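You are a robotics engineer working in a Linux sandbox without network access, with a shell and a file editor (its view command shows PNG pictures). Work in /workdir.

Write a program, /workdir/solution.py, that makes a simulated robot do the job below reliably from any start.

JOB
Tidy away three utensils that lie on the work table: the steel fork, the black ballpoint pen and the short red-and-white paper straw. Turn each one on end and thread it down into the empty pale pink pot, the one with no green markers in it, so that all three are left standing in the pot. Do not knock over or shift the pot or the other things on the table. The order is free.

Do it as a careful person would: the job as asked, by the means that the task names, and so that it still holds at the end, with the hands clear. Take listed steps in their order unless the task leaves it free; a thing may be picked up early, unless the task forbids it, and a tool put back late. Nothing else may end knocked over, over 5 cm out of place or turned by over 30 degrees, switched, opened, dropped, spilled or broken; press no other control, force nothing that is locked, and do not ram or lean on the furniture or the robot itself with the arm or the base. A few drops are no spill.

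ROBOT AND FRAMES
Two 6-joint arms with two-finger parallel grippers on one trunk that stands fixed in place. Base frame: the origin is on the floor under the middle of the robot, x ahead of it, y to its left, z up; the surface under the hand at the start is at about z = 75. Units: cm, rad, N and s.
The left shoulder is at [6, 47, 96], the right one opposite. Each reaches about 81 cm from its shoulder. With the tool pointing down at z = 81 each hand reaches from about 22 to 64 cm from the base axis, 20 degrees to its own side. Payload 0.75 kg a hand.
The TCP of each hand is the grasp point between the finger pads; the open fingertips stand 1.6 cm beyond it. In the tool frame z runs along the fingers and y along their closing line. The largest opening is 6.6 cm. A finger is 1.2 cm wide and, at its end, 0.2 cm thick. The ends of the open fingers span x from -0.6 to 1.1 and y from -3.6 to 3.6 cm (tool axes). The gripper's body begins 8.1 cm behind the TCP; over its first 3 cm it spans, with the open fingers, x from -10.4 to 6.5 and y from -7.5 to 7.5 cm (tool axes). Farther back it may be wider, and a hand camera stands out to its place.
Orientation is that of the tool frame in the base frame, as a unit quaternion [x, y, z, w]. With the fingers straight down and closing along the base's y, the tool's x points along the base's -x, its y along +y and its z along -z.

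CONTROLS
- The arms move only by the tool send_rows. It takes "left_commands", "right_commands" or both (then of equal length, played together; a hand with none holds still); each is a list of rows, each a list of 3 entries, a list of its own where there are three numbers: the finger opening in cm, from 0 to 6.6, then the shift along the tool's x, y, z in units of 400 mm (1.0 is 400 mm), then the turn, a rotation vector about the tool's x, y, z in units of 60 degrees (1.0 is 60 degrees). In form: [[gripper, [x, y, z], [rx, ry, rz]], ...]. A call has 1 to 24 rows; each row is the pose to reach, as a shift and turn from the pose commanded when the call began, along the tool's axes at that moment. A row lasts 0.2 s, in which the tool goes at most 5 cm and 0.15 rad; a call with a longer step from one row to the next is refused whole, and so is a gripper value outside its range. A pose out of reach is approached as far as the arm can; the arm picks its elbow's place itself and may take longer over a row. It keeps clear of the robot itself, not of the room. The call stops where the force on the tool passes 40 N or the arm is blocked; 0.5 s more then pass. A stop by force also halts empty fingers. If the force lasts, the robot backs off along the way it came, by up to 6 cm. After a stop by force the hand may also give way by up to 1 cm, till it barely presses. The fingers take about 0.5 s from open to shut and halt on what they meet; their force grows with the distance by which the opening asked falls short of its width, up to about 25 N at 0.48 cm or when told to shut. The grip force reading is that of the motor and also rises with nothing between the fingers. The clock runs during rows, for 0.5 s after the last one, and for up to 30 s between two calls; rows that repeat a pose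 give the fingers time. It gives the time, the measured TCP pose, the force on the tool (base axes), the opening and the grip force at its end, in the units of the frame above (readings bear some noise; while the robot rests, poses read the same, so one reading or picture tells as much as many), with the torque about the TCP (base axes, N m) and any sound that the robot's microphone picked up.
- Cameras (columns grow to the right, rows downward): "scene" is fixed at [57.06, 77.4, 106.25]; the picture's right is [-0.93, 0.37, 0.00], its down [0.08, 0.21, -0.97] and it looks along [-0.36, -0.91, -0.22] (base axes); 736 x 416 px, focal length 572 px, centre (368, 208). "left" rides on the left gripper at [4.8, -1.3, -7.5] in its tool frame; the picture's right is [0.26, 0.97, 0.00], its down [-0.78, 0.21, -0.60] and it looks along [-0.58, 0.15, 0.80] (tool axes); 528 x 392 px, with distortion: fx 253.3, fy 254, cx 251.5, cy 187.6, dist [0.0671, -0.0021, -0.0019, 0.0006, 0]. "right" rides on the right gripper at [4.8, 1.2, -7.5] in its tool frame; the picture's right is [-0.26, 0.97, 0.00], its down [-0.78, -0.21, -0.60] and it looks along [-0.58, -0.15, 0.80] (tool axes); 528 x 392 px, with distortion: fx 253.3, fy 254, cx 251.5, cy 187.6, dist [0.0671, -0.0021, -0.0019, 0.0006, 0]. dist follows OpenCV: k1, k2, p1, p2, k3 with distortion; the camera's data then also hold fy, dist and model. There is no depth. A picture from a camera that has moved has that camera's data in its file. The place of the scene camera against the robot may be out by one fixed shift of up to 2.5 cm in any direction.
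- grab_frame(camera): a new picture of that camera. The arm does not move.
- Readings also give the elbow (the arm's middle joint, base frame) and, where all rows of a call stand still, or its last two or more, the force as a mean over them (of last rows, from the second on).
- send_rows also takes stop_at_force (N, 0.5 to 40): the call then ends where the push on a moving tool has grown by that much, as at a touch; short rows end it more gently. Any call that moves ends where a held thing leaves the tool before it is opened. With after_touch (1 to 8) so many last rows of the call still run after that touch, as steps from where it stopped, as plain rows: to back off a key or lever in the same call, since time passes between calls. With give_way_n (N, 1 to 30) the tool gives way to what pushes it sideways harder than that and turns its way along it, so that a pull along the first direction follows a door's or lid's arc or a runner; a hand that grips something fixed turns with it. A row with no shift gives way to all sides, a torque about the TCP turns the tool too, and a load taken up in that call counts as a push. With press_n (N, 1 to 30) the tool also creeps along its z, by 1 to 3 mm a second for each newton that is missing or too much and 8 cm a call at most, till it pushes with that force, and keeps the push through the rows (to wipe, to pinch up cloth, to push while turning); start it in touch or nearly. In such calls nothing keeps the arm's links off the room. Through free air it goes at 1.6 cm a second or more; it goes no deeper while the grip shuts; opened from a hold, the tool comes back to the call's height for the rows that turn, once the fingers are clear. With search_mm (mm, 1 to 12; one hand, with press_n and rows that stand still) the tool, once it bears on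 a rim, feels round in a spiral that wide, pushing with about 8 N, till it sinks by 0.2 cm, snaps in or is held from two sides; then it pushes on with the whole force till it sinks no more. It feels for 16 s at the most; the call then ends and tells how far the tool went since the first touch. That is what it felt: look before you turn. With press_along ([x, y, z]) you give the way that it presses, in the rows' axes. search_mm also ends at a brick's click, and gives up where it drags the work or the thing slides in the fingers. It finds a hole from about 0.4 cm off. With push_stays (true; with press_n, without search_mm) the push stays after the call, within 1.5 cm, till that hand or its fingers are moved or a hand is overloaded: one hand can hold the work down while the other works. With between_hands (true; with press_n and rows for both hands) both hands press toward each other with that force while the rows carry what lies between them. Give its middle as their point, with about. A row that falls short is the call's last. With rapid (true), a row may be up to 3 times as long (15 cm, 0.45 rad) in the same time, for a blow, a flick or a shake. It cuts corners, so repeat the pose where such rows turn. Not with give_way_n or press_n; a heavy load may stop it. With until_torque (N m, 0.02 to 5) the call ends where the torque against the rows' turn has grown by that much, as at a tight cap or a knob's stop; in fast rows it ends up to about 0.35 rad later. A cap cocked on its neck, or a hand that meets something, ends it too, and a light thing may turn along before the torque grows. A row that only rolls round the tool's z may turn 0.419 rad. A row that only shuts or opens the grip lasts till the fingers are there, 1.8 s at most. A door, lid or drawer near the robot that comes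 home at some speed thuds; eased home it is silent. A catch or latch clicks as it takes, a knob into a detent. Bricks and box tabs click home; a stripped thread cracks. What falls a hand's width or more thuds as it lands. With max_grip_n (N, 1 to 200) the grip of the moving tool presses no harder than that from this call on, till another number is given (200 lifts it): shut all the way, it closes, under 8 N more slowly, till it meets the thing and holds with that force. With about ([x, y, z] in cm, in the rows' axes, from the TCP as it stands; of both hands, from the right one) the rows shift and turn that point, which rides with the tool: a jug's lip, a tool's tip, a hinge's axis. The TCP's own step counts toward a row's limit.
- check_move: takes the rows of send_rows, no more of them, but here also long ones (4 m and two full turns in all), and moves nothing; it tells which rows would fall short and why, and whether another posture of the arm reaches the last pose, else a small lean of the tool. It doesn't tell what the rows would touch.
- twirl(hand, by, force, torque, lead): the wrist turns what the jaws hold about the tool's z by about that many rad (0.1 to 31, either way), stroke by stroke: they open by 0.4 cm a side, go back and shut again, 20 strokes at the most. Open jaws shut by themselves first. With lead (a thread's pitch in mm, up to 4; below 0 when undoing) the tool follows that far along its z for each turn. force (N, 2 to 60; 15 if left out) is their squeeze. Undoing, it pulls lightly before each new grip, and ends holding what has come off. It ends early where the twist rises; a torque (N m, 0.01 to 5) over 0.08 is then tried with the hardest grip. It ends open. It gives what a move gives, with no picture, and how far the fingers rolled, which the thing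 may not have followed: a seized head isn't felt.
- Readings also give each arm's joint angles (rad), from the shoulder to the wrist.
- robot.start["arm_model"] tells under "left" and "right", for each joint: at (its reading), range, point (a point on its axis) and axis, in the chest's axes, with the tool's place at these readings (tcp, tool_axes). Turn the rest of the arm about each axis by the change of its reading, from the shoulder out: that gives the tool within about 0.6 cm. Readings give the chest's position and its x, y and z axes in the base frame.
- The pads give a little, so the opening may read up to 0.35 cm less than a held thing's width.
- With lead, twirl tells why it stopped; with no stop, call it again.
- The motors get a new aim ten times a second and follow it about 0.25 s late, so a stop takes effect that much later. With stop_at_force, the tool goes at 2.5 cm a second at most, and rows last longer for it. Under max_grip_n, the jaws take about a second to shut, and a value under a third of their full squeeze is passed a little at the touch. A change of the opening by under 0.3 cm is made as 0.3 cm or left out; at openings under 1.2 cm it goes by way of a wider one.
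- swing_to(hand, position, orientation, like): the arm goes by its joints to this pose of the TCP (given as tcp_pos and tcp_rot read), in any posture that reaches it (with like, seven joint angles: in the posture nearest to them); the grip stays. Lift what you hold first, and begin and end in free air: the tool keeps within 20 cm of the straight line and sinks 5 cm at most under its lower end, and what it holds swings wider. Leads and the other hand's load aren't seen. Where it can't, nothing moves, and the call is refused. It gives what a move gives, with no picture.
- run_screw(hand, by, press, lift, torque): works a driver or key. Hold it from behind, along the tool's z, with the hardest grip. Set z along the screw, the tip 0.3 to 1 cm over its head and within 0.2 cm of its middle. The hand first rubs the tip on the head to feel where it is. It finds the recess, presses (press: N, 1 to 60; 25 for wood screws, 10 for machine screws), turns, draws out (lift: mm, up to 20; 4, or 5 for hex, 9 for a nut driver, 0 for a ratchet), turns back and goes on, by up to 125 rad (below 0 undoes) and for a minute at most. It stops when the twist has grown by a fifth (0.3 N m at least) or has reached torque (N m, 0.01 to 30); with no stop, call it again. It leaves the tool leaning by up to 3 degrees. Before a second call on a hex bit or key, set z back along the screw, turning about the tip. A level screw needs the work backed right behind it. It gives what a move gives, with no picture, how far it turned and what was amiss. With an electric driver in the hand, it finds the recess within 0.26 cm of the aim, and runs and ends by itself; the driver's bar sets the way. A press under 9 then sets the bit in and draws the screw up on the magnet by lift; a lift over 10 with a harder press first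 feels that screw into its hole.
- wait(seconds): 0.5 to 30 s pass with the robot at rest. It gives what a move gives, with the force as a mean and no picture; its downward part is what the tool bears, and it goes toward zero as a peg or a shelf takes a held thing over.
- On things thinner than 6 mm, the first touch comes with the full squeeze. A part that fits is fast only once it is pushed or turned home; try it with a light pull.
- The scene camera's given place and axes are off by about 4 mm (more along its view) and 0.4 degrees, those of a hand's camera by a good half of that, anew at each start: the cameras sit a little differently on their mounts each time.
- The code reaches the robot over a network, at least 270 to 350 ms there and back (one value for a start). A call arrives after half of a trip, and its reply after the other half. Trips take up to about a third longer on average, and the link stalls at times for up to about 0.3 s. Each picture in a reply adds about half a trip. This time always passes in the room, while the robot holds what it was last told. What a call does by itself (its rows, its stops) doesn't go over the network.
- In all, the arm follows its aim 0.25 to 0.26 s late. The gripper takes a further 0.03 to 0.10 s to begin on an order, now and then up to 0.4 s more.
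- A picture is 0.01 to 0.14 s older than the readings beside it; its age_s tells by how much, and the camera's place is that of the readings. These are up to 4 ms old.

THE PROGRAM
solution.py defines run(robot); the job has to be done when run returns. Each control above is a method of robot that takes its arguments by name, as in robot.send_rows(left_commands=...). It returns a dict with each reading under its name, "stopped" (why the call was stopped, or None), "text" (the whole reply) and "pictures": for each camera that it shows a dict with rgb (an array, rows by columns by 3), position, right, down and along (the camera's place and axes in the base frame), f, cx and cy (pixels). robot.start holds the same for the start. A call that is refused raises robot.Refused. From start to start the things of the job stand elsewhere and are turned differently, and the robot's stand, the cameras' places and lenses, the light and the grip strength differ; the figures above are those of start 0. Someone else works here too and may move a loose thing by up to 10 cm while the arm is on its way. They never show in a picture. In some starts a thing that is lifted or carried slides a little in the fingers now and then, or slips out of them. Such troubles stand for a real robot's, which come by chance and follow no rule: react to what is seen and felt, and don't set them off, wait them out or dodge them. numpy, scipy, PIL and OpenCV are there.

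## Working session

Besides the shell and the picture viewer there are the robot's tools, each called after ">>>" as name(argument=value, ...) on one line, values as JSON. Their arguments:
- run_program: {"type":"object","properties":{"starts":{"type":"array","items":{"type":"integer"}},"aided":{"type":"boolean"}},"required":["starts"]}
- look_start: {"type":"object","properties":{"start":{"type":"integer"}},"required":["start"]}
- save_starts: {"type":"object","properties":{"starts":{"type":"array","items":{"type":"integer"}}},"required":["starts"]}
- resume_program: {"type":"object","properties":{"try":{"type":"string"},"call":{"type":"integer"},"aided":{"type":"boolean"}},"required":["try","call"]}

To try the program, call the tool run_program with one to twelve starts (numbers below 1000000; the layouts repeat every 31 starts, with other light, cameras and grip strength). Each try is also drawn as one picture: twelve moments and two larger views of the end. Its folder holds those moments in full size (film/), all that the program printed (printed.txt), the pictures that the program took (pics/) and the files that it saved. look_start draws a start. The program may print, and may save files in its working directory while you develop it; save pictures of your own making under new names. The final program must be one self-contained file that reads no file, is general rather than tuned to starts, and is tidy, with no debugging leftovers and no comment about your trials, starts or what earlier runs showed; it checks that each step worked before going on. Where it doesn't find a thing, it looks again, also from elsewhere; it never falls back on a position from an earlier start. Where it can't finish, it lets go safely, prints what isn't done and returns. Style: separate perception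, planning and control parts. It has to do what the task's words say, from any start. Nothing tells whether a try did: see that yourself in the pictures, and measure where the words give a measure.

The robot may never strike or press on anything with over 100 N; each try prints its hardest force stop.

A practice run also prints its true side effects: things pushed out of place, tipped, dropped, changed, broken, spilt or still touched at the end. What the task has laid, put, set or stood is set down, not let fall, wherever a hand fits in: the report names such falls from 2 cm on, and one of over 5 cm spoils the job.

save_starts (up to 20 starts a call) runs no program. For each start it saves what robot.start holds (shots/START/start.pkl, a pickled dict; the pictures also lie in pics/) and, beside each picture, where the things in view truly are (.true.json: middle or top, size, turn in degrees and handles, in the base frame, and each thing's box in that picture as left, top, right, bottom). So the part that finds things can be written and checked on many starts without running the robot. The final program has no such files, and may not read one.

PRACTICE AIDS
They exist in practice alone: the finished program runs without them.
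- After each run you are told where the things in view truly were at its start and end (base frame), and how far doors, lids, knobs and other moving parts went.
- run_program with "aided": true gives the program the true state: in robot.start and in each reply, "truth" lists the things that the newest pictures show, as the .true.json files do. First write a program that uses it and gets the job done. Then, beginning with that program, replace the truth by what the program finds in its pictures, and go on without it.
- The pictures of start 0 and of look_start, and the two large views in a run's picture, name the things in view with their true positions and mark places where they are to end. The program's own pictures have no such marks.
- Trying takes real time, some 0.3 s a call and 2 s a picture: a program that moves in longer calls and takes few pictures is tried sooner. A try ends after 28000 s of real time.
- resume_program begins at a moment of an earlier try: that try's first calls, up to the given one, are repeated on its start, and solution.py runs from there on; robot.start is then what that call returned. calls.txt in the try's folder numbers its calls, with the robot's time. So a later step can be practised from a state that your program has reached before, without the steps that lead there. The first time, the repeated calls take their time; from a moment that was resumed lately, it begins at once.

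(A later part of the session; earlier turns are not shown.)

```bash
cd /workdir; cat src/a_head.py src/b_map.py
```

```text
"""Stand the paper straw, the ballpoint pen and the fork in the empty pot.

Parts: geometry, perception (table map, finders), planning (clearance, grasps,
insertions, routes), control (hands) and the job that ties them together.
Lengths are in cm, angles in rad and places in the base frame unless said otherwise.
"""
import functools
import itertools
import math
from dataclasses import dataclass, field

import cv2
import numpy as np
from scipy.optimize import least_squares
from scipy.spatial.transform import Rotation

SIDES = ("left", "right")
TABLE_Z = 75.0
SURFACE_Z = TABLE_Z + 0.1       # between the bare table and the cards on it
CLUTTER_Z = TABLE_Z + 3.4       # top of the low things that lie about
TALL_Z = TABLE_Z + 12           # and of the cups and bottles within reach
UP = np.array([0.0, 0.0, 1.0])
rad = math.radians

POT_RADIUS = 3.75
POT_BORE = 3.25
POT_RIM_Z = TABLE_Z + 8.8
POT_FLOOR_Z = TABLE_Z + 0.7

PLINTH_FRONT_X = 18.2
PLINTH_BOTTOM_Z = 77.0
PLINTH_TOP_Z = 83.3
COLUMNS = ((0, 0, 4), (4, 47, 9), (4, -47, 9))    # x, y and radius of the pole and the arms' bases

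OPEN = 6.6
FINGERTIP = np.array([0.85, 0.0, 1.6])    # tool frame: the tip's corner on the camera's side


@dataclass(frozen=True)
class Kind:
    """A utensil's measures. Its foot is the end that goes into the pot."""
    name: str
    profile: tuple          # (distance from the foot, half width, height of its axis when lying)
    hold: float             # from the foot to the grip
    gaps: tuple             # finger gaps that mean it is held, by its edges or its faces
    squeeze: float          # N
    opening: float          # finger gap for the approach
    stiffness: float        # reluctance to let the closing fingers turn it
    reversible: bool = True

    @property
    def length(self):
        return self.profile[-1][0]

    @property
    def radius(self):
        """Half the width of the part that enters the pot."""
        return max(half for at, half, _ in self.profile if at < POT_RIM_Z - POT_FLOOR_Z)

    def half_width(self, at):
        return np.interp(at, *np.array(self.profile).T[:2])

    def rise(self, at):
        return np.interp(at, *np.array(self.profile).T[::2])


STRAW = Kind("straw", ((0, 0.35, 0.35), (10.2, 0.35, 0.35)), 8.6, (0.3, 1.1), 8, 3.0, 1.0)
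PEN = Kind("pen", ((0, 0.1, 0.42), (1.3, 0.4, 0.42), (12.5, 0.4, 0.42), (12.8, 0.46, 0.42), (15.5, 0.33, 0.42)),
           9.2, (0.3, 1.3), 200, 3.0, 1.5)
FORK = Kind("fork", ((0, 0.3, 0.15), (0.7, 0.6, 0.2), (1.7, 0.77, 0.3), (5, 0.55, 0.55), (8, 0.38, 0.8),
                     (10, 0.33, 0.97), (11, 0.65, 1.05), (12, 1.15, 1.1), (13, 1.3, 1.2), (15, 1.3, 1.2),
                     (16.5, 1.17, 0.9), (18.2, 1.0, 0.25)),
            9.0, (0.02, 1.6), 200, 4.0, 5.0, reversible=False)
STRIPE_PITCH = 2.75         # of the straw's red helix


# ============================================================================
# Geometry
# ============================================================================

def unit(v):
    v = np.asarray(v, float)
    return v / np.linalg.norm(v)


def heading(angle):
    return np.array([math.cos(angle), math.sin(angle), 0.0])


def azimuth(v):
    return math.atan2(v[1], v[0])


def wrap(angle):
    return (angle + math.pi) % (2 * math.pi) - math.pi


def rot(vector):
    return cv2.Rodrigues(np.array(vector, float))[0]


def rotvec(matrix):
    return Rotation.from_matrix(matrix).as_rotvec()


def rot_x(a):
    c, s = math.cos(a), math.sin(a)
    return np.array([[1, 0, 0], [0, c, -s], [0, s, c]])


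def rot_y(a):
    c, s = math.cos(a), math.sin(a)
    return np.array([[c, 0, s], [0, 1, 0], [-s, 0, c]])


def rot_z(a):
    c, s = math.cos(a), math.sin(a)
    return np.array([[c, -s, 0], [s, c, 0], [0, 0, 1]])


def tool_axes(facing, lean, roll=0.0):
    """Fingers down, the camera looking toward `facing`; `lean` tips the fingers that way."""
    return rot_z(facing) @ rot_x(roll) @ rot_y(-lean) @ np.diag([-1.0, 1.0, -1.0])


def lowest_tip(axes):
    """The lower corner of the fingertips, in the tool frame, for a tool that is turned so."""
    return FINGERTIP * [axes[2, 0] < 0, 1, 1]


@dataclass
class Pose:
    p: np.ndarray
    R: np.ndarray

    def apply(self, points):
        return np.asarray(points, float) @ self.R.T + self.p

    def local(self, points):
        return (np.asarray(points, float) - self.p) @ self.R

    def then(self, other):
        return Pose(self.apply(other.p), self.R @ other.R)

    def inverse(self):
        return Pose(-self.p @ self.R, self.R.T)

    def shifted(self, by):
        return Pose(self.p + by, self.R)

    def toward(self, other, share):
        turn = rotvec(self.R.T @ other.R)
        return Pose(self.p + share * (other.p - self.p), self.R @ rot(share * turn))

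    def apart(self, other):
        """Distance and angle to another pose."""
        cosine = (np.sum(self.R * other.R) - 1) / 2
        return np.linalg.norm(other.p - self.p), math.acos(min(1.0, max(-1.0, cosine)))


@dataclass
class Rod:
    """A utensil's place, in the base frame or, when held, in the tool frame."""
    kind: Kind
    foot: np.ndarray
    head: np.ndarray

    @classmethod
    def lying(cls, kind, middle, angle):
        """On the table, its head toward that azimuth."""
        middle = np.array([middle[0], middle[1], SURFACE_Z + kind.rise(0)])
        return cls(kind, middle - heading(angle) * kind.length / 2, middle + heading(angle) * kind.length / 2)

    @property
    def middle(self):
        return (self.foot + self.head) / 2

    @property
    def footward(self):
        return unit(self.foot - self.head)

    def points(self, count=12):
        return np.linspace(self.foot, self.head, count)

    def on_table(self):
        """Laid flat below where it is."""
        return Rod.lying(self.kind, self.middle, azimuth(self.head - self.foot))

    def reversed(self):
        return Rod(self.kind, self.head, self.foot)

    def shifted(self, by):
        return Rod(self.kind, self.foot + by, self.head + by)

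    def carried_by(self, pose):
        return Rod(self.kind, pose.apply(self.foot), pose.apply(self.head))

    def distance(self, points):
        """From points to its axis."""
        span = self.head - self.foot
        share = np.clip((points - self.foot) @ span / (span @ span), 0, 1)
        return np.linalg.norm(points - self.foot - share[..., None] * span, axis=-1)


class Kinematics:
    """Closed-form model of one arm, elbow up. Joint vectors have six entries."""

    LINK_TO_TOOL = np.array([[0.0, 0, 1], [0, 1, 0], [-1, 0, 0]])
    JOINTS = [0, 1, 3, 4, 5, 6]

    def __init__(self, start, side):
        model = start["arm_model"][side]
        points = np.array(model["point"])
        at = np.array(model["at"])[self.JOINTS]
        self.low, self.high = np.array(model["range"])[self.JOINTS].T
        self.sense = model["axis"][0][2]
        self.shoulder = points[1] + start["chest position"]
        upper, fore = points[3] - points[1], points[5] - points[3]
        self.upper, self.fore = np.linalg.norm(upper), np.linalg.norm(fore)
        self.hand = np.linalg.norm(model["tcp"] - points[5])
        out = heading(self.sense * at[0])
        self.upper_zero = math.atan2(upper @ out, upper[2]) - at[1]
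        self.fore_zero = math.atan2(-fore[2], fore @ out) - at[1] - at[2]

    def links(self, q):
        """Elbow, wrist and tool pose."""
        waist = rot_z(self.sense * q[0])
        rise, dip = q[1] + self.upper_zero, q[1] + q[2] + self.fore_zero
        elbow = self.shoulder + waist @ [math.sin(rise), 0, math.cos(rise)] * self.upper
        wrist = elbow + waist @ [math.cos(dip), 0, -math.sin(dip)] * self.fore
        axes = (waist @ rot_y(dip) @ rot_x(self.sense * q[3]) @ rot_y(q[4])
                @ rot_x(self.sense * q[5]) @ self.LINK_TO_TOOL)
        return elbow, wrist, Pose(wrist + self.hand * axes[:, 2], axes)

    def pose(self, q):
        return self.links(q)[2]

    def stretch(self, pose):
        """How far the wrist is short of the arm's full reach."""
        wrist = pose.p - self.hand * pose.R[:, 2] - self.shoulder
        return self.upper + self.fore - np.linalg.norm(wrist)

    def joints(self, pose):
        """Joint angles for a pose, limits aside; beyond reach, those of the stretched arm."""
        wrist = pose.p - self.hand * pose.R[:, 2] - self.shoulder
        waist, out = azimuth(wrist), math.hypot(wrist[0], wrist[1])
        span = np.linalg.norm(wrist)
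        cosine = (self.upper ** 2 + span ** 2 - self.fore ** 2) / (2 * self.upper * span)
        rise = math.atan2(out, wrist[2]) - math.acos(min(1.0, cosine))
        dip = math.atan2(self.upper * math.cos(rise) - wrist[2], out - self.upper * math.sin(rise))
        rest = (rot_z(waist) @ rot_y(dip)).T @ pose.R @ self.LINK_TO_TOOL.T
        shoulder = rise - self.upper_zero
        return np.array([self.sense * waist, shoulder, dip - self.fore_zero - shoulder,
                         self.sense * math.atan2(rest[1, 0], -rest[2, 0]),
                         math.acos(min(1.0, max(-1.0, rest[0, 0]))),
                         self.sense * math.atan2(rest[0, 1], rest[0, 2])])

    def slack(self, q):
        """Least distance of the joints from their limits and from a straight wrist or elbow."""
        return min((q - self.low).min(), (self.high - q).min(), q[4] - 0.15, q[2] - 0.42)


# ============================================================================
# Perception: pictures, and the table map that calibrates arms and cameras
# ============================================================================

def finger_hulls(gap):
    """Convex pieces that cover the two fingers, in the tool frame."""
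    blade = ([(x, y, 1.6) for x in (0.0, 0.85) for y in (0.0, 0.2)]
             + [(x, y, -4.2) for x in (-2.1, 2.0) for y in (0.55, 2.6)])
    bulge = [(1.1 + 1.35 * math.cos(a), y, -4.75 + 1.35 * math.sin(a))
             for a in np.radians([-60, -20, 20, 60, 100]) for y in (0.7, 3.0)]
    root = [(x, y, z) for x, z in ((2.3, -4.2), (-2.1, -4.2), (1.8, -7.0), (-2.7, -7.0))
            for y in (0.6, 2.8)]
    return [(np.array(piece) + [0, gap / 2, 0]) * [1, sign, 1]
            for piece in (blade, bulge, root) for sign in (1, -1)]


def tones(rgb):
    """Logarithmic lightness, warmth (red over blue) and crimson (red and blue over green)."""
    red, green, blue = np.moveaxis(np.log(rgb + 8), -1, 0)
    return np.stack([(red + green + blue) / 3, red - blue, red + blue - 2 * green], axis=-1)


class Grid:
    """A level raster: column numbers grow with x, row numbers with y."""

    def __init__(self, low, high, cell):
        self.cell = cell
        self.origin = np.array(low[:2], float)
        self.size = tuple(max(1, int(round((high[k] - low[k]) / cell))) for k in (0, 1))

    @classmethod
    def around(cls, centre, reach, cell):
        centre = np.asarray(centre[:2], float)
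        return cls(centre - reach, centre + reach, cell)

    def places(self, cells):
        return self.origin + self.cell * np.asarray(cells, float)

    def cells(self, places):
        return (np.asarray(places, float)[..., :2] - self.origin) / self.cell

    def lookup(self, raster, places):
        cells = np.clip(np.rint(self.cells(places)).astype(int), 0, np.subtract(self.size, 1))
        return raster[cells[:, 1], cells[:, 0]]

    def mesh(self):
        return np.meshgrid(*(np.float32(self.origin[k] + self.cell * np.arange(self.size[k]))
                             for k in (0, 1)))


class View:
    """One undistorted picture of a hand camera, with the camera's best known pose."""

    def __init__(self, picture, side, gap):
        self.side, self.gap = side, gap
        self.K = np.array([[picture["f"], 0, picture["cx"]],
                           [0, picture.get("fy", picture["f"]), picture["cy"]], [0, 0, 1]])
        raw = np.ascontiguousarray(picture["rgb"], np.uint8)
        dist = np.array(picture.get("dist", np.zeros(5)), float)
        self.rgb = cv2.undistort(raw, self.K, dist)
        self.frame = cv2.undistort(np.full(raw.shape[:2], 255, np.uint8), self.K, dist) == 255
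        axes = np.array([picture["right"], picture["down"], picture["along"]], float).T
        self.reported = Pose(np.array(picture["position"], float), Rotation.from_matrix(axes).as_matrix())
        self.camera = self.reported
        self.tool = None            # true pose of the tool
        self.q = None               # joint readings
        self.clear = None           # pixels that the fingers do not cover
        self.nudge = np.zeros(6)    # what the arm's calibration leaves unexplained

    @property
    def tones(self):
        return tones(cv2.GaussianBlur(np.float32(self.rgb), (0, 0), 0.6))

    def mask_fingers(self, mount, margin=7):
        covered = np.uint8(~self.frame)
        for hull in finger_hulls(self.gap):
            points = mount.local(hull)
            points[:, 2] = np.maximum(points[:, 2], 0.3)
            pixels = (points / points[:, 2:]) @ self.K.T
            cv2.fillConvexPoly(covered, cv2.convexHull(np.int32(pixels[:, :2])), 1)
        grown = cv2.dilate(covered, cv2.getStructuringElement(cv2.MORPH_ELLIPSE, (2 * margin + 1,) * 2))
        self.clear = np.uint8(grown == 0)

    def pixels(self, points):
        local = self.camera.local(points)
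        depth = np.maximum(local[..., 2:], 1e-3)
        return (local / depth)[..., :2] @ self.K[:2, :2].T + self.K[:2, 2]

    def sees(self, points):
        """Which points are in the picture and covered by neither the fingers nor the plinth."""
        x, z, eye = points[..., 0], points[..., 2], self.camera.p
        exposed = (x > PLINTH_FRONT_X) | ((PLINTH_FRONT_X - x) * (eye[2] - z) < (PLINTH_BOTTOM_Z - z) * (eye[0] - x))
        pixels = np.rint(np.clip(self.pixels(points), -1, 9999)).astype(int)
        rows, columns = self.clear.shape
        u, v = pixels[..., 0], pixels[..., 1]
        inside = (u >= 0) & (u < columns) & (v >= 0) & (v < rows)
        return exposed & inside & (self.clear[v.clip(0, rows - 1), u.clip(0, columns - 1)] > 0)

    def sample(self, image, points):
        """Values of an image of this view at a table of 3-D points; NaN where they are hidden."""
        pixels = np.float32(np.clip(self.pixels(points), -10, 9999))
        values = np.float32(cv2.remap(image, pixels[..., 0], pixels[..., 1], cv2.INTER_LINEAR))
        values[~self.sees(points)] = np.nan
        return values

    def homography(self, z=TABLE_Z, camera=None):
        """From (x, y) on a level plane to pixels."""
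        camera = camera or self.camera
        return self.K @ np.c_[camera.R[0], camera.R[1], (z * UP - camera.p) @ camera.R]

    def rectify(self, image, grid, z=TABLE_Z, slant=1.6):
        """The image as seen from straight above on a level plane, and where that is valid."""
        to_plane = np.array([[grid.cell, 0, grid.origin[0]], [0, grid.cell, grid.origin[1]], [0, 0, 1]])
        warp = self.homography(z) @ to_plane
        eye, along = self.camera.p, self.camera.R[:, 2]
        height = eye[2] - z
        shrink = grid.cell * self.K[0, 0] / max(height, 1.0)
        if shrink > 1.2:
            image = cv2.GaussianBlur(image, (0, 0), 0.4 * shrink)
        flat = cv2.warpPerspective(image, warp, grid.size, flags=cv2.INTER_LINEAR | cv2.WARP_INVERSE_MAP)
        valid = cv2.warpPerspective(self.clear, warp, grid.size,
                                    flags=cv2.INTER_NEAREST | cv2.WARP_INVERSE_MAP) > 0
        x, y = grid.mesh()
        x, y = x - eye[0], y - eye[1]
        valid &= (x * x + y * y < (slant * height) ** 2) & (x * along[0] + y * along[1] > height * along[2])
        return flat, valid


def transfer(homography, points):
    mapped = np.c_[points, np.ones(len(points))] @ homography.T
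    return mapped[:, :2] / mapped[:, 2:]


def masked_blur(image, weight, sigma):
    total = cv2.GaussianBlur(weight, (0, 0), sigma) + 1e-4
    if image.ndim == 3:
        weight, total = weight[..., None], total[..., None]
    return cv2.GaussianBlur(image * weight, (0, 0), sigma) / total


def texture(view, grid):
    """Band-passed, contrast-normalised top view of the table, and where it is valid."""
    grey = np.log(np.float32(view.rgb).mean(axis=2) + 10)
    flat, valid = view.rectify(grey, grid)
    weight = np.float32(valid & (grid.mesh()[0] > PLINTH_FRONT_X + 1))
    band = masked_blur(flat, weight, 0.8) - masked_blur(flat, weight, 4)
    return band / np.sqrt(masked_blur(band * band, weight, 4) + 1e-5) * weight, weight


def peak_offset(before, peak, after):
    return 0.5 * (before - after) / (before - 2 * peak + after - 1e-9)


def match_views(first, second, grid, search, most=90):
    """Pixel pairs at which two views show the same spot of the table, or None."""
    half, reach = 12, int(math.ceil(search / grid.cell))
    (a, a_ok), (b, b_ok) = texture(first, grid), texture(second, grid)
    window = (2 * half + 1,) * 2
    shared = cv2.blur(a_ok, window) * cv2.blur(b_ok, window) > 0.85
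    step = max(7, int(math.sqrt(shared.sum() / most)))
    pad = half + reach
    a, b = np.pad(a, pad), np.pad(b, pad)
    pairs = []
    for row, column in np.argwhere(shared[::step, ::step]) * step:
        patch = a[row + reach:row + reach + window[0], column + reach:column + reach + window[0]]
        scores = cv2.matchTemplate(b[row:row + 2 * pad + 1, column:column + 2 * pad + 1],
                                   patch, cv2.TM_CCOEFF_NORMED)
        _, best, _, (i, j) = cv2.minMaxLoc(scores)
        if best > 0.5 and 0 < min(i, j) and max(i, j) < 2 * reach:
            pairs.append((column, row, column + i - reach + peak_offset(*scores[j, i - 1:i + 2]),
                          row + j - reach + peak_offset(*scores[j - 1:j + 2, i])))
    if len(pairs) < 12:
        return None
    pairs = np.array(pairs, float)
    found, inliers = cv2.findHomography(pairs[:, :2], pairs[:, 2:], cv2.RANSAC, 1.0)
    if found is None or inliers.sum() < max(12, 0.35 * len(pairs)):
        return None
    pairs = pairs[inliers.ravel() > 0]
    return (transfer(first.homography(), grid.places(pairs[:, :2])),
            transfer(second.homography(), grid.places(pairs[:, 2:])))


class TableMap:
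    """Ties the hand cameras' pictures together by the table's texture.

    The adjustment yields, for each arm, the offsets of its joint readings, the shift of
    its base and the seat of its camera, and with them the true pose of tool and camera.
    """

    ARM_PRIOR = np.r_[0.03, 0.01, 0.01, 0.06, 0.06, 0.07, [0.4] * 3, [0.18] * 3, [0.004] * 3]
    VIEW_PRIOR = np.r_[[0.06] * 3, [0.0025] * 3]
    AREA = Grid((PLINTH_FRONT_X, -80), (100, 80), 1.0)

    def __init__(self, start, arms):
        self.arms = arms
        self.errors = {side: np.zeros(len(self.ARM_PRIOR)) for side in SIDES}
        self.mounts = {}
        for side in SIDES:
            model = start["arm_model"][side]
            tool = arms[side].pose(np.array(model["at"])[Kinematics.JOINTS])
            self.mounts[side] = tool.inverse().then(View(start["pictures"][side], side, OPEN).reported)
        self.views, self.links = [], {}

    def true_pose(self, side, readings, errors=None):
        errors = self.errors[side] if errors is None else errors
        return self.arms[side].pose(readings + errors[:6]).shifted(errors[6:9])

    def readings(self, side, pose):
        """Joint readings at which the tool truly has this pose."""
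        errors = self.errors[side]
        return self.arms[side].joints(pose.shifted(-errors[6:9])) - errors[:6]

    def mount(self, side, errors=None):
        errors = self.errors[side] if errors is None else errors
        return Pose(self.mounts[side].p + errors[9:12], rot(errors[12:]) @ self.mounts[side].R)

    def _poses(self, view, errors, nudge):
        tool = self.true_pose(view.side, view.q, errors)
        tool = Pose(tool.p + nudge[:3], rot(nudge[3:]) @ tool.R)
        return tool, tool.then(self.mount(view.side, errors))

    def _place(self, view):
        view.tool, view.camera = self._poses(view, self.errors[view.side], view.nudge)

    def view(self, picture, side, gap):
        """A view posed by the calibration as it stands."""
        view = View(picture, side, gap)
        view.q = self.arms[side].joints(view.reported.then(self.mounts[side].inverse()))
        view.mask_fingers(self.mount(side))
        self._place(view)
        return view

    def add(self, view, search=0.9):
        """Take a view into the map; tells whether it could be tied to earlier ones."""
        self.views.append(view)
        tied = self._link(len(self.views) - 1, search)
        if tied:
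            self._adjust()
        return tied

    def rebuild(self):
        """Match all views anew, now that their poses are roughly right."""
        self.links = {}
        for index in range(1, len(self.views)):
            self._link(index, 0.9)
        self._adjust()

    def _link(self, index, search, partners=3):
        view = self.views[index]
        blank = np.zeros(view.clear.shape, np.uint8)
        seen = [other.rectify(blank, self.AREA)[1] for other in self.views[:index + 1]]
        overlaps = [seen[index] & other for other in seen[:index]]
        tied = 0
        for other in np.argsort([-overlap.sum() for overlap in overlaps])[:partners + 2]:
            cells = np.argwhere(overlaps[other])[:, ::-1]
            if len(cells) < 50 or tied == partners:
                break
            grid = Grid(self.AREA.places(cells.min(axis=0)) - search,
                        self.AREA.places(cells.max(axis=0)) + search, 0.15 if search < 2 else 0.22)
            pairs = match_views(view, self.views[other], grid, search)
            if pairs is not None:
                self.links[index, other] = pairs
                tied += 1
        return tied > 0

    def _adjust(self, rounds=4):
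        """Robust Gauss-Newton over both arms' errors and every view's nudge."""
        size = len(self.ARM_PRIOR)
        prior = np.r_[np.tile(self.ARM_PRIOR, 2), np.tile(self.VIEW_PRIOR, len(self.views))]
        for _ in range(rounds):
            state = np.concatenate([self.errors[side] for side in SIDES] + [v.nudge for v in self.views])
            normal, gradient = np.diag(prior ** -2.0), state / prior ** 2
            planes = [self._plane_slopes(view) for view in self.views]
            columns = [np.r_[size * SIDES.index(view.side) + np.arange(size), 2 * size + 6 * k + np.arange(6)]
                       for k, view in enumerate(self.views)]
            for (i, j), (at_i, at_j) in self.links.items():
                for source, target, origin, goal in ((i, j, at_i, at_j), (j, i, at_j, at_i)):
                    misfit, slopes = self._transfer_misfit(planes[source], planes[target], origin, goal)
                    weight = 0.5 / (1 + misfit ** 2)
                    both = np.r_[columns[source], columns[target]]
                    np.add.at(normal, np.ix_(both, both), slopes.T @ (slopes * weight[:, None]))
                    np.add.at(gradient, both, slopes.T @ (misfit * weight))
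            state = state - np.linalg.solve(normal, gradient)
            self.errors = {side: state[size * k:size * (k + 1)] for k, side in enumerate(SIDES)}
            for view, nudge in zip(self.views, state[2 * size:].reshape(-1, 6)):
                view.nudge = nudge
                self._place(view)

    def _plane_slopes(self, view, step=1e-5):
        """The view's table homography and its derivatives by the arm's errors and the nudge."""
        state = np.r_[self.errors[view.side], view.nudge]
        plane = view.homography()
        moved = [view.homography(camera=self._poses(view, x[:-6], x[-6:])[1])
                 for x in state + step * np.eye(len(state))]
        return plane, (np.array(moved) - plane) / step

    @staticmethod
    def _transfer_misfit(source, target, origin, goal):
        inverse = np.linalg.inv(source[0])
        across = target[0] @ inverse
        changes = np.concatenate([-across @ source[1] @ inverse, target[1] @ inverse])
        points = np.c_[origin, np.ones(len(origin))]
        mapped = points @ across.T
        pixels = mapped[:, :2] / mapped[:, 2:]
        moved = np.einsum("kab,nb->nak", changes, points)
        slopes = (moved[:, :2] - pixels[..., None] * moved[:, 2:]) / mapped[:, 2:, None]
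        return (pixels - goal).ravel(), slopes.reshape(-1, len(changes))
```

```bash
cd /workdir; cat src/c_find.py
```

```text
# ============================================================================
# Perception: finding things
# ============================================================================

LIGHT, WARMTH, CRIMSON = range(3)
EDGE_IN, EDGE_OUT = 0.22, 0.34      # how far inside and outside an outline its tones are compared
WORKSPACE = ((PLINTH_FRONT_X - 4, -62), (74, 62))
SEARCH_STEPS = np.array(list(itertools.product(np.linspace(-1.5, 1.5, 7), *[np.linspace(-0.5, 0.5, 7)] * 2)))
LIKELY, SURE = 0.35, 0.62           # fits that are worth a closer look, and that settle it


def ramp(value, start, end):
    return np.clip((value - start) / (end - start), 0, 1)


def mean_seen(values, credit=0.0):
    """Mean along the last axis; a hidden value (NaN) counts as that share of the mean of the others."""
    hidden = np.isnan(values).mean(axis=-1)
    return np.nan_to_num(values).mean(axis=-1) * (1 + credit * hidden / np.maximum(1 - hidden, 0.4))


def top_view(views, grid, z):
    """Median of the views' tones as seen from above on a level plane; NaN where none sees it."""
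    layers = []
    for view in views:
        flat, valid = view.rectify(view.tones, grid, z)
        layers.append(np.where(valid[..., None], flat, np.nan))
    layers = np.sort(layers, axis=0)
    count = np.isfinite(layers).sum(axis=0, keepdims=True)
    return sum(np.take_along_axis(layers, k, axis=0)[0] for k in (np.maximum(count - 1, 0) // 2, count // 2)) / 2


def find_clutter(views):
    """Two masks over TableMap.AREA, thin things aside: where there is no bare table, and
    where something dark stands that may be tall."""
    top = top_view(views, TableMap.AREA, TABLE_Z + 0.5)
    step = top - np.median(top[top[..., WARMTH] > np.nanmedian(top[..., WARMTH]) - 0.1], axis=0)
    bare = ((step > (-0.9, -0.22, -0.2)) & (step < (0.6, 0.4, 0.3))).all(axis=-1)
    block = np.ones((3, 3), np.uint8)
    covered = cv2.dilate(cv2.morphologyEx(np.uint8(~bare), cv2.MORPH_OPEN, block), block)
    cross = cv2.getStructuringElement(cv2.MORPH_CROSS, (3, 3))
    dark, black = (cv2.morphologyEx(np.uint8(step[..., LIGHT] < level), cv2.MORPH_OPEN, cross)
                   for level in (-0.28, -0.8))
    patches = cv2.connectedComponents(dark)[1]
    shade_or_floor = np.isin(patches, patches[:, :2])
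    off_plinth = TableMap.AREA.mesh()[0] > PLINTH_FRONT_X + 5
    return covered > 0, np.where(shade_or_floor, (black > 0) & off_plinth, dark > 0)


# ---- utensils ----

def edge_evidence(kind, inner, outer):
    """How much the tones on either side of an edge speak for the outline of that utensil."""
    step = inner - outer
    if kind is STRAW:
        return 2 * ramp(step[..., CRIMSON], 0.12, 0.5)      # only half of its length is red
    table_or_paper = np.maximum(ramp(outer[..., WARMTH], 0.3, 0.45), ramp(outer[..., LIGHT], 4.5, 4.8))
    greyer = ramp(-step[..., WARMTH], 0.05, 0.25)
    if kind is PEN:
        darker = ramp(-step[..., LIGHT], 0.1, 0.55) * ramp(inner[..., LIGHT], 4.9, 4.5)
        return np.maximum(darker, 0.5 * greyer) * table_or_paper
    shaded = ramp(np.abs(step[..., LIGHT]), 0.06, 0.26)
    return np.maximum(greyer, 0.8 * shaded) * ramp(inner[..., WARMTH], 0.8, 0.6) * table_or_paper


def outline_evidence(kind, view, feet, heads, start=0.0, lying=True):
    """Edge evidence by side, place and station, from `start` to the head, for many places of a utensil."""
    at = np.linspace(start + 0.2, kind.length - 0.2, 36)
    axis = (heads - feet)[:, None] / kind.length
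    centres = feet[:, None] + at[:, None] * axis + lying * (kind.rise(at) - kind.rise(0))[:, None] * UP
    across = np.cross(axis, UP if lying and kind is FORK else centres - view.camera.p)
    across /= np.linalg.norm(across, axis=-1, keepdims=True)
    half = kind.half_width(at)[:, None]
    return np.array([edge_evidence(kind, view.sample(view.tones, centres + np.maximum(half - EDGE_IN, 0) * way),
                                   view.sample(view.tones, centres + (half + EDGE_OUT) * way))
                     for way in (across, -across)])


def outline_fit(kind, view, feet, heads, **options):
    """How well each place fits a view: both edges have to show, in each third of the length."""
    sides = mean_seen(outline_evidence(kind, view, feet, heads, **options).reshape(2, len(feet), 3, -1), 0.85)
    return np.mean(np.sqrt(0.7 * sides.min(axis=0) + 0.3 * sides.max(axis=0)), axis=-1) ** 2


def displaced(rod, steps):
    """Feet and heads of a lying rod after steps (along it, foot sideways, head sideways)."""
    along = -rod.footward
    left = np.cross(UP, along)
    return (rod.foot + steps[:, :1] * along + steps[:, 1:2] * left,
            rod.head + steps[:, :1] * along + steps[:, 2:] * left)


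def overrun(kind, view, feet, heads):
    """How much the outline seems to go on beyond the ends of each lying place."""
    beyond = np.array([0.3, 0.6, 1.0, 1.6, 2.4])[:, None]
    axis = (heads - feet)[:, None] / kind.length
    across = np.cross(UP, axis) * (2 * kind.radius + 0.2)
    total = 0
    for centres in (feet[:, None] - beyond * axis, heads[:, None] + beyond * axis):
        inner, *outers = (view.sample(view.tones, centres + way * across) for way in (0, 1, -1))
        total = total + mean_seen(np.minimum(*(edge_evidence(kind, inner, outer) for outer in outers))) / 2
    return total


def rough_places(kind, top, grid, count=8):
    """The likeliest (middle, azimuth of the head) of a utensil in a top view."""
    along, lateral = 0.6, (EDGE_IN + EDGE_OUT) / 3
    at = np.arange(0.3, kind.length, along)
    rows = np.rint((kind.half_width(at) - EDGE_IN).clip(0) / lateral).astype(int)
    kernel = np.zeros((2 * rows.max() + 1, len(at)), np.float32)
    kernel[rows.max() + rows, np.arange(len(at))] = 1 / len(at)
    reach = grid.cell * np.hypot(*grid.size) / 2
    centre = grid.places(np.array(grid.size) / 2)
    lattice = np.stack(np.meshgrid(np.arange(-reach, reach, along), np.arange(-reach, reach, lateral)), axis=-1)
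    found = []
    for angle in np.radians(np.arange(0, 180, 3)):
        places = centre + lattice @ rot_z(angle)[:2, :2].T
        cells = np.float32(grid.cells(places))
        turned = cv2.remap(top, cells[..., 0], cells[..., 1], cv2.INTER_LINEAR, borderValue=(np.nan,) * 3)
        edges = [np.nan_to_num(edge_evidence(kind, turned, np.roll(turned, shift, axis=0))) for shift in (-3, 3)]
        for way in (1, -1):
            scores = np.minimum(cv2.filter2D(edges[0], -1, kernel[:, ::way]),
                                cv2.filter2D(edges[1], -1, kernel[::-1, ::way]))
            for _ in range(2):
                _, score, _, (column, row) = cv2.minMaxLoc(scores)
                found.append((score, places[row, column], angle + (way < 0) * math.pi))
                scores[max(row - 15, 0):row + 15, max(column - 15, 0):column + 15] = 0
    chosen = []
    for score, middle, angle in sorted(found, key=lambda entry: -entry[0]):
        if score > 0.2 and all(np.linalg.norm(middle - other) > 4 or abs(wrap(angle - turn)) > 0.5
                               for other, turn in chosen):
            chosen.append((middle, angle))
    return chosen[:count]


def refine_lying(rod, views):
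    """The best-fitting place near a rough one, as (fit, rod)."""
    kind, line = rod.kind, rod.points()
    views = sorted(views, key=lambda view: -view.sees(line).mean() ** 4 / np.linalg.norm(view.camera.p - rod.middle))
    views = [view for view in views[:2] if view.sees(line).mean() > 0.9] or views[:1]
    for scale in (1.0, 0.45, 0.2):
        feet, heads = displaced(rod, scale * SEARCH_STEPS)
        fits = np.mean([outline_fit(kind, view, feet, heads) * (1 - 0.6 * overrun(kind, view, feet, heads))
                        for view in views], axis=0)
        weights = np.exp((fits - fits.max()) / 0.01)
        foot, head = (np.average(ends, axis=0, weights=weights) for ends in (feet, heads))
        rod = Rod.lying(kind, (foot + head) / 2, azimuth(head - foot))
    if kind is STRAW:
        rod = rod.shifted(stripe_centre(views[0], rod) * rod.footward)
    return fits.max(), rod


def stripe_centre(view, rod, step=0.05):
    """How far footward of the rod's middle that of the straw is, from where its stripes are cut off."""
    at = np.arange(-STRAW.length / 2 - 1.5, STRAW.length / 2 + 1.5, step)
    crimson = view.sample(view.tones, (rod.middle + at[:, None] * rod.footward)[None])[0, :, CRIMSON]
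    if not np.isfinite(crimson).all():
        return 0.0
    red = ramp(crimson, *np.percentile(crimson, [30, 85]) + [0, 1e-3])
    wave = np.exp(2j * math.pi * at / STRIPE_PITCH)
    stripes = (wave * np.conj(red @ wave)).real > 0
    gain = np.convolve(stripes * (2 * red - 1), np.ones(round(STRAW.length / step)), "valid")
    best = np.flatnonzero(gain > gain.max() - 1.0)
    return (best.mean() - (len(gain) - 1) / 2) * step


def find_lying(kind, views, near=None):
    """Sightings (fit, rod) of a utensil on the table, anywhere or close to a point; the best first."""
    grid = Grid(*WORKSPACE, 0.2) if near is None else Grid.around(near, 11 + kind.length / 2, 0.15)
    top = top_view(views, grid, SURFACE_Z + kind.rise(kind.length / 2))
    sightings = [refine_lying(Rod.lying(kind, *place), views) for place in rough_places(kind, top, grid)]
    return sorted((entry for entry in sightings if entry[0] > LIKELY), key=lambda entry: -entry[0])


def presence(rod, view):
    """How well the part of a lying rod's place that a view shows still holds it."""
    fits = []
    for way in [rod, rod.reversed()][:1 + rod.kind.reversible]:
        feet, heads = displaced(way, SEARCH_STEPS * [0.5, 1.2, 1.2])
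        thirds = outline_evidence(rod.kind, view, feet, heads).reshape(2, len(feet), 3, -1)
        thirds = np.concatenate(thirds, axis=-1)
        worst = np.where(np.isnan(thirds).mean(axis=-1) < 0.6, mean_seen(thirds, 1.0), 1.0).min(axis=-1)
        whole = mean_seen(thirds.reshape(len(feet), -1), 1.0)
        fits.append(np.minimum(worst, whole) - overrun(rod.kind, view, feet, heads))
    return np.max(fits)


def stances(kind):
    """Feet and heads, from the middle of the rim, of a utensil that leans on that or stands upright."""
    def floor(spacing):
        return np.array([(x, y, POT_FLOOR_Z - POT_RIM_Z) for x, y in itertools.product(
            np.arange(-3, 3.1, spacing), repeat=2) if math.hypot(x, y) < POT_BORE - 0.6])

    spots = floor(0.5)
    rests = [(POT_BORE - 0.4) * heading(angle) for angle in np.radians(np.arange(0, 360, 3))]
    spots, rests = np.repeat(spots, len(rests), axis=0), np.tile(rests, (len(spots), 1))
    axes = (rests - spots) / np.linalg.norm(rests - spots, axis=1, keepdims=True)
    leaning = np.sum(axes * rests, axis=1) > 0.7
    feet, heads = spots[leaning], (spots + kind.length * axes)[leaning]
    if kind is STRAW:
        feet, heads = np.vstack([feet, floor(0.2)]), np.vstack([heads, floor(0.2) + kind.length * UP])
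    return feet, heads


def find_standing(kind, sights):
    """The best sighting (fit, rod) of a utensil in the pot, from pairs of a view and the pot's place in it."""
    feet, heads = stances(kind)
    start = 3.0 if kind is STRAW else 10.0
    fits, weights = [], []
    for view, pot in sights:
        rays = pot + heads - view.camera.p
        broadside = np.linalg.norm(np.cross(heads - feet, rays), axis=1) / np.linalg.norm(rays, axis=1) / kind.length
        weights.append(ramp(broadside, 0.1, 0.35))
        fits.append(weights[-1] * outline_fit(kind, view, pot + feet, pot + heads, start=start, lying=False))
    best = np.argmax(np.sum(fits, axis=0) / np.maximum(np.sum(weights, axis=0), 1))
    return np.max(fits), Rod(kind, feet[best], heads[best]).shifted(sights[-1][1])


# ---- the pot ----

def rim_fit(view, grid):
    """For each cell, how much the view shows the pot's pale rim centred there."""
    margin = math.ceil(4.3 / grid.cell)
    wide = Grid(grid.places((-margin, -margin)), grid.places(np.add(grid.size, margin)), grid.cell)
    flat, valid = view.rectify(view.tones, wide, POT_RIM_Z, slant=2.0)
    pale = np.where(valid, flat[..., LIGHT] - 0.4 * flat[..., WARMTH], np.nan)
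    middle = (POT_RADIUS + POT_BORE) / 2
    votes = []
    for angle in np.linspace(0, 2 * math.pi, 32, endpoint=False):
        inner, rim, outer = (cv2.getRectSubPix(pale, grid.size, tuple(
            (np.array(wide.size) - 1) / 2 + radius * heading(angle)[:2] / grid.cell))
            for radius in (middle - 0.55, middle, middle + 0.55))
        votes.append(np.sqrt(ramp(rim - inner, 0.02, 0.25) * (0.2 + 0.8 * ramp(rim - outer, 0.0, 0.25))))
    return mean_seen(np.stack(votes, axis=-1), 0.5)


def green_share(view, centre):
    """Share of green in and over a pot's mouth."""
    flat, valid = view.rectify(view.tones, Grid.around(centre, 5, 0.2), POT_RIM_Z, slant=2.0)
    return np.mean(valid & (flat[..., CRIMSON] < -0.7) & (flat[..., WARMTH] < 0.2))


def find_pot(views, near=None):
    """Sightings (fit, middle of the rim) of a pot without green markers; the best first."""
    grid = Grid(*WORKSPACE, 0.25) if near is None else Grid.around(near, 12, 0.2)
    fits = np.array([rim_fit(view, grid) for view in views])
    sightings = []
    for _ in range(3):
        index, row, column = np.unravel_index(fits.argmax(), fits.shape)
        fits[:, max(row - 12, 0):row + 12, max(column - 12, 0):column + 12] = 0
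        fine = Grid.around(grid.places((column, row)), 0.5, 0.06)
        close = rim_fit(views[index], fine)
        weights = np.exp((close - close.max()) / 0.03)
        centre = np.array([np.average(axis, weights=weights) for axis in fine.mesh()] + [POT_RIM_Z])
        if close.max() > LIKELY and green_share(views[index], centre) < 0.01:
            sightings.append((close.max(), centre))
    return sorted(sightings, key=lambda entry: -entry[0])
```

```bash
cd /workdir; cat src/d_plan.py
```

```text
# ============================================================================
# Planning
# ============================================================================

def box_points(xs, ys, zs, spacing=1.5):
    return np.array(list(itertools.product(
        *(np.linspace(low, high, math.ceil((high - low) / spacing) + 1) for low, high in (xs, ys, zs)))))


BODY = np.vstack([box_points((-3.0, 3.0), (-7.5, 7.5), (-10.5, -7.5)),        # rail
                  box_points((3.5, 6.5), (-2.8, 2.8), (-10.5, -7.2)),         # camera
                  box_points((-10.4, -4.4), (-2.8, 2.8), (-14.0, -8.1), 3),   # block opposite
                  box_points((-3.5, 3.5), (-3.5, 3.5), (-23.0, -13.0), 3.5)])  # wrist
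SKEWS = np.radians([0, -10, 10, -20, 20, -30, 30, -40, 40])


@functools.lru_cache(maxsize=None)
def finger_points(gap):
    """Points on both fingers and between them, in the tool frame."""
    hulls = finger_hulls(gap)
    edges = np.vstack([np.linspace(hulls[0][:4], hulls[0][4:], 7).reshape(-1, 3), hulls[2], hulls[4]])
    return np.vstack([edges * [1, share, 1] for share in (1, 0.4, -0.4, -1)])


def shortfall(value, wanted):
    return max(0.0, 1 - value / wanted) ** 2


@dataclass
class Scene:
    """What is known of the table."""
    pot: np.ndarray = None                          # middle of the rim
    lying: dict = field(default_factory=dict)       # rods by kind
    standing: dict = field(default_factory=dict)
    clutter: np.ndarray = None                      # over TableMap.AREA: where there is no bare table
    elbow_room: np.ndarray = None                   # and the distance to what may be tall

    def set_clutter(self, covered, tall):
        """Take in the clutter masks, without the utensils, the pot and its shadow."""
        x, y = TableMap.AREA.mesh()
        tall = tall & (np.hypot(x - self.pot[0], y - self.pot[1]) > 13)
        for rod in self.lying.values():
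            tall &= rod.distance(np.dstack([x, y, np.full_like(x, SURFACE_Z)])) > 2.5
        self.clutter = covered
        self.elbow_room = cv2.distanceTransform(np.uint8(~tall), cv2.DIST_L2, 5) * TableMap.AREA.cell

    def clearance(self, points, ignore=None):
        """Least distance from points to the robot's stand, the pot and the utensils."""
        nearest = np.hypot(np.maximum(points[:, 0] - PLINTH_FRONT_X, 0),
                           np.maximum(points[:, 2] - PLINTH_TOP_Z, 0))
        for x, y, radius in COLUMNS:
            nearest = np.minimum(nearest, np.hypot(points[:, 0] - x, points[:, 1] - y) - radius)
        if self.pot is not None:
            radius = np.hypot(*(points - self.pot)[:, :2].T)
            across = np.maximum(np.maximum(radius - POT_RADIUS, POT_BORE - radius), 0)
            nearest = np.minimum(nearest, np.hypot(across, np.maximum(points[:, 2] - POT_RIM_Z, 0)))
        for rod in [*self.lying.values(), *self.standing.values()]:
            if rod.kind != ignore:
                nearest = np.minimum(nearest, rod.distance(points) - rod.kind.radius)
        return nearest.min()

    def hand_clearance(self, pose, gap, ignore=None):
        body = pose.apply(BODY)
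        if np.any(self.covered(body) & (body[:, 2] < CLUTTER_Z + 0.6)):
            return 0.0
        return min(self.clearance(np.vstack([body, pose.apply(finger_points(gap))]), ignore),
                   body[:, 2].min() - TABLE_Z)

    def covered(self, points):
        if self.clutter is None:
            return np.zeros(len(points), bool)
        return TableMap.AREA.lookup(self.clutter, points)

    def room(self, points):
        """Least distance from points to whatever may be tall."""
        if self.elbow_room is None:
            return math.inf
        return np.hypot(TableMap.AREA.lookup(self.elbow_room, points), np.maximum(points[:, 2] - TALL_Z, 0)).min()

    def crowding(self, pose):
        """The cost of having the hand's body low over other things, or close to tall ones."""
        body = pose.apply(BODY)
        overhang = np.mean(self.covered(body) * np.clip((TABLE_Z + 18 - body[:, 2]) / 12, 0, 1))
        return 6 * overhang + 20 * shortfall(self.room(body), 5.0)

    def move_pot(self, centre):
        """Put the pot, with what stands in it, where it is seen."""
        self.standing = {kind: rod.shifted(centre - self.pot) for kind, rod in self.standing.items()}
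        self.pot = centre

    def summit(self):
        """Height of the pot with what stands in it."""
        return max([POT_RIM_Z] + [rod.head[2] for rod in self.standing.values()])


@dataclass
class Move:
    """A pose for one hand, the utensil's place in that hand, and how awkward it is."""
    side: str
    pose: Pose
    cargo: Rod
    cost: float


class Planner:
    EMPTY_FLOOR = TABLE_Z + 18      # lowest point of an empty hand on its way
    LADEN_FLOOR = TABLE_Z + 11      # and of a hand with its utensil
    FOOT_GAP = 0.9                  # between foot and pot floor when the fingers open
    RELEASE = 2.6                   # finger gap for letting go
    SHIFT_COST = 7.0                # of laying a utensil somewhere else first

    def __init__(self, table, scene):
        self.table, self.scene = table, scene

    def slack(self, side, *poses):
        arm = self.table.arms[side]
        return min(arm.slack(self.table.readings(side, pose)) for pose in poses)

    def outward(self, side, point):
        return azimuth(point - self.table.arms[side].shoulder)

    def within_reach(self, side, pose):
        """The pose, drawn toward the shoulder if it lies too far out."""
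        arm = self.table.arms[side]
        for _ in range(30):
            if arm.stretch(pose) > 1.5:
                break
            pose = pose.shifted(-heading(self.outward(side, pose.p - arm.hand * pose.R[:, 2])))
        return pose

    # ---- grasps ----

    def grasp(self, side, rod, lean, skew=0.0, hold=None, backward=False):
        """Fingertips on the surface astride a lying rod, leaning toward its foot.

        With a skew the fingers stand askew to the rod and turn it as they close.
        """
        kind = rod.kind
        hold = hold or kind.hold
        along = azimuth(rod.footward)
        spot = rod.foot - hold * heading(along) - kind.rise(0) * UP
        axes = tool_axes(along + skew + math.pi * backward, lean)
        pose = Pose(spot - axes @ lowest_tip(axes), axes)
        foot = spot + hold * heading(along + skew) + kind.rise(0) * UP
        cargo = Rod(kind, foot, foot + kind.length * unit(spot + kind.rise(hold) * UP - foot))
        cost = self._stance_cost(side, pose, kind) + kind.stiffness * (skew / rad(15)) ** 2
        return Move(side, pose, cargo.carried_by(pose.inverse()), cost)

    def lift(self, pose, cargo):
        """Poses that raise a grasped rod, drawing it out from under the plinth first."""
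        rod = cargo.carried_by(pose)
        under = PLINTH_FRONT_X + 1.5 - min(rod.foot[0], rod.head[0])
        if under <= 0:
            return [pose.shifted(3 * UP)]
        out = under * heading(0)
        return [pose.shifted(0.4 * UP), pose.shifted(out + 0.4 * UP), pose.shifted(out + 3 * UP)]

    def _stance_cost(self, side, pose, kind):
        slack = self.slack(side, pose, pose.shifted(4 * UP))
        clearance = self.scene.hand_clearance(pose, kind.opening, ignore=kind) if slack > 0.01 else 0
        if clearance < 0.6:
            return math.inf
        return 14 * shortfall(clearance, 3.5) + 4 * shortfall(slack, 0.3) + self.scene.crowding(pose)

    def pick(self, rod, sides=SIDES):
        """The grasp that is best together with the insertion it leads to; its cost is that of both."""
        rods = [rod, rod.reversed()] if rod.kind.reversible else [rod]
        options = []
        for side, way, lean, skew in itertools.product(sides, rods, range(40, 4, -5), SKEWS):
            grasp = self.grasp(side, way, rad(lean), skew)
            grasp.cost += ((lean - 35) / 20) ** 2
            options.append((grasp, lean))
        best, onward = None, {}
        for grasp, lean in sorted(options, key=lambda option: option[0].cost):
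            if grasp.cost >= (best.cost if best else math.inf):
                break
            if (grasp.side, lean) not in onward:
                onward[grasp.side, lean] = self.insertion(grasp.side, grasp.cargo)
            if onward[grasp.side, lean]:
                grasp.cost += onward[grasp.side, lean].cost
                best = grasp if not best or grasp.cost < best.cost else best
        return best

    def fetch(self, rod):
        """The grasp to make, with a set-down pose if the rod has to be laid elsewhere first; or None."""
        grasp = self.pick(rod)
        if grasp is None or grasp.cost > self.SHIFT_COST + 4:
            shift = self.shift(rod)
            if shift and (grasp is None or shift[0].cost < grasp.cost):
                return shift
        return grasp and (grasp, None)

    def shift(self, rod):
        """A grasp and a set-down that bring the rod to a better place, or None."""
        kind = rod.kind
        holds = (0.5, 0.3, 0.7) if kind.reversible else (kind.hold / kind.length, 0.42, 0.3)
        grasps = []
        for side, lean, skew, hold, backward in itertools.product(
                SIDES, (-30, -20, -10, 0, 5, 10, 20, 30, 40), SKEWS, holds, (False, True)):
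            grasps.append(self.grasp(side, rod, rad(lean), skew, hold * kind.length, backward))
            grasps[-1].cost += ((lean - 10) / 40) ** 2 + 4 * abs(hold - holds[0])
        grasps.sort(key=lambda grasp: grasp.cost)
        usual = {side: self.insertion(side, self.grasp(side, rod, rad(35)).cargo) for side in SIDES}
        usual = {side: move.cost for side, move in usual.items() if move}
        best = None
        for side in SIDES:
            grasp = next(grasp for grasp in grasps if grasp.side == side)
            if not usual or grasp.cost == math.inf:
                continue
            for cost, place in self._free_places(rod):
                cost += grasp.cost + self.SHIFT_COST
                if best and cost + min(usual.values()) >= best[0].cost:
                    break
                turn = rot_z(azimuth(place.footward) - azimuth(grasp.cargo.carried_by(grasp.pose).footward))
                axes = turn @ grasp.pose.R
                pose = Pose(place.foot - axes @ grasp.cargo.foot, axes)
                cost += self._stance_cost(side, pose, kind)
                if cost < math.inf:
                    cost += min(self.grasp(other, place, rad(35)).cost + usual[other] for other in usual)
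                if cost < (best[0].cost if best else math.inf):
                    best = Move(side, grasp.pose, grasp.cargo, cost), pose
        return best

    def _free_places(self, rod):
        """Places on the bare table between the arms for a rod, as (cost, rod), the nearest first."""
        kind, places = rod.kind, []
        for dx, dy, turn in itertools.product(range(-24, 25, 4), range(-36, 37, 4), range(-180, 180, 30)):
            place = Rod.lying(kind, rod.middle + (dx, dy, 0), azimuth(-rod.footward) + rad(turn))
            places.append((math.hypot(dx, dy) / 12 + abs(turn) / 120, place))
        for cost, place in sorted(places, key=lambda entry: entry[0]):
            points = place.points()
            if (np.abs(points[:, 1]).max() < COLUMNS[1][1] and not self.scene.covered(points).any()
                    and self.scene.clearance(points, ignore=kind) > 4 and self.scene.room(points) > 8):
                yield cost, place

    # ---- insertions ----

    def insertion(self, side, cargo):
        """The best pose with the utensil threaded into the pot, or None.

        The fingers lean toward the pot from its side; the utensil's head leans away from them.
        """
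        scene, kind = self.scene, cargo.kind
        down = cargo.footward
        crook = math.atan2(-down[0], down[2])
        depth = POT_RIM_Z - POT_FLOOR_Z
        best = None
        for turn, tilt in itertools.product(np.radians(sorted(range(-180, 180, 15), key=abs)),
                                            np.radians([16, 10, 22, 28])):
            lean = crook - tilt
            if not 0 <= lean <= rad(60):
                continue
            axes = tool_axes(turn + math.pi, -lean)
            slant = axes @ down
            centred = scene.pot + slant * (depth - self.FOOT_GAP) / -slant[2] * [0.5, 0.5, 1]
            middle = Pose(centred - axes @ cargo.foot, axes)
            base_cost = (((tilt - rad(16)) / rad(10)) ** 2 + (max(0, lean - rad(42)) / rad(10)) ** 2
                         + (turn / rad(70)) ** 2)
            if best and base_cost >= best.cost:
                continue
            outside = self.hover(middle, cargo), self.standoff(side, middle, cargo)
            slack = self.slack(side, middle, *outside)
            if slack < 0.03 or min(scene.hand_clearance(pose, 1.0, kind) for pose in outside) < 2:
                continue
            base_cost += 4 * shortfall(slack, 0.3)
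            for ahead, aside in itertools.product((0, -0.6, 0.6), (0, -0.7, 0.7, -1.4, 1.4)):
                pose = middle.shifted(ahead * heading(turn) + aside * heading(turn + math.pi / 2))
                rod = cargo.carried_by(pose)
                inside = np.linspace(rod.foot, rod.foot - slant * depth / -slant[2], 10)
                to_wall = POT_BORE - kind.radius - np.hypot(*(inside - scene.pot)[:, :2].T).max()
                to_others = min([other.distance(rod.points(20)[2:]).min() - other.kind.radius - kind.radius
                                 for other in scene.standing.values()], default=9.0)
                cost = base_cost + 8 * shortfall(to_wall, 1.8) + 3 * shortfall(to_others, 1.0)
                if to_wall < 0.3 or (best and cost >= best.cost):
                    continue
                clearance = scene.hand_clearance(pose, self.RELEASE, ignore=kind)
                cost += 10 * shortfall(clearance, 1.6) + scene.crowding(pose)
                if clearance > 0.1 and (not best or cost < best.cost):
                    best = Move(side, pose, cargo, cost)
        return best

    def hover(self, pose, cargo, height=None):
        """The pose drawn back along the utensil until its foot is at that height, or over everything."""
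        rod = cargo.carried_by(pose)
        height = height or self.scene.summit() + 1.8
        return pose.shifted(rod.footward * (height - rod.foot[2]) / rod.footward[2])

    def standoff(self, side, pose, cargo, target=None):
        """Near the pot, from where the camera sees its place, or another target, beside the utensil."""
        target = self.scene.pot if target is None else target
        axes = tool_axes(azimuth(pose.R[:, 2]) + math.pi, -rad(25))
        eye = self.table.mount(side).p
        sight = axes @ (np.array([1.6, math.copysign(3.5, eye[1]), 1.6]) - eye)
        height = self.scene.summit() + 2.5 + (axes @ (eye - cargo.foot))[2]
        return Pose(target + sight * (height - POT_RIM_Z) / sight[2] - axes @ eye, axes)

    # ---- looks and routes ----

    def look(self, side, point, facing, tilts=(15, 30, 45, 55), distances=(22, 26, 31)):
        """A pose from which the camera sees the point between the open fingertips, or None."""
        mount = self.table.mount(side)
        sight = unit(FINGERTIP - mount.p)
        dip = math.atan2(-sight[0], sight[2])
        for swing, tilt, distance in itertools.product((0, -20, 20, -45, 45, -90, 90, 180), tilts, distances):
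            axes = tool_axes(facing + rad(swing), rad(tilt) - dip)
            pose = Pose(point - axes @ (mount.p + distance * sight), axes)
            if (self.slack(side, pose) > 0.08 and self.lowest(pose) > TABLE_Z + 6
                    and self.scene.hand_clearance(pose, OPEN) > 3):
                return pose
        return None

    @staticmethod
    def outline(pose, cargo=None):
        parts = [BODY, finger_points(1.0), cargo.points()] if cargo else [BODY, finger_points(OPEN)]
        return pose.apply(np.vstack(parts))

    def lowest(self, pose, cargo=None):
        return self.outline(pose, cargo)[:, 2].min()

    def clear_above(self, side, pose, cargo=None):
        """The pose raised until hand and utensil are over the pot and all in it."""
        return self.within_reach(side, pose.shifted(max(0, self.scene.summit() + 2 - self.lowest(pose, cargo)) * UP))

    def route(self, side, begin, goal, cargo=None, floor=None):
        """Joint stops that lead up from one pose, across, and down to another."""
        floor = floor or (self.LADEN_FLOOR if cargo else self.EMPTY_FLOOR)
        for extra in range(0, 19, 3):
            tops = [self.within_reach(side, pose.shifted(max(0, floor + extra - self.lowest(pose, cargo)) * UP))
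                    for pose in (begin, goal)]
            ends = [self.table.readings(side, pose) for pose in tops]
            outlines = [self.outline(self.table.true_pose(side, q), cargo) for q in np.linspace(*ends, 25)]
            if all(points[:, 2].min() > floor - 1.5 and min(self.scene.clearance(points), self.scene.room(points)) > 1.8
                   for points in outlines):
                break
        rise = [begin.toward(tops[0], share) for share in (0.25, 0.5, 0.75, 1)]
        fall = [tops[1].toward(goal, share) for share in (0, 0.25, 0.5, 0.75, 1)]
        return [self.table.readings(side, pose) for pose in rise + fall]
```

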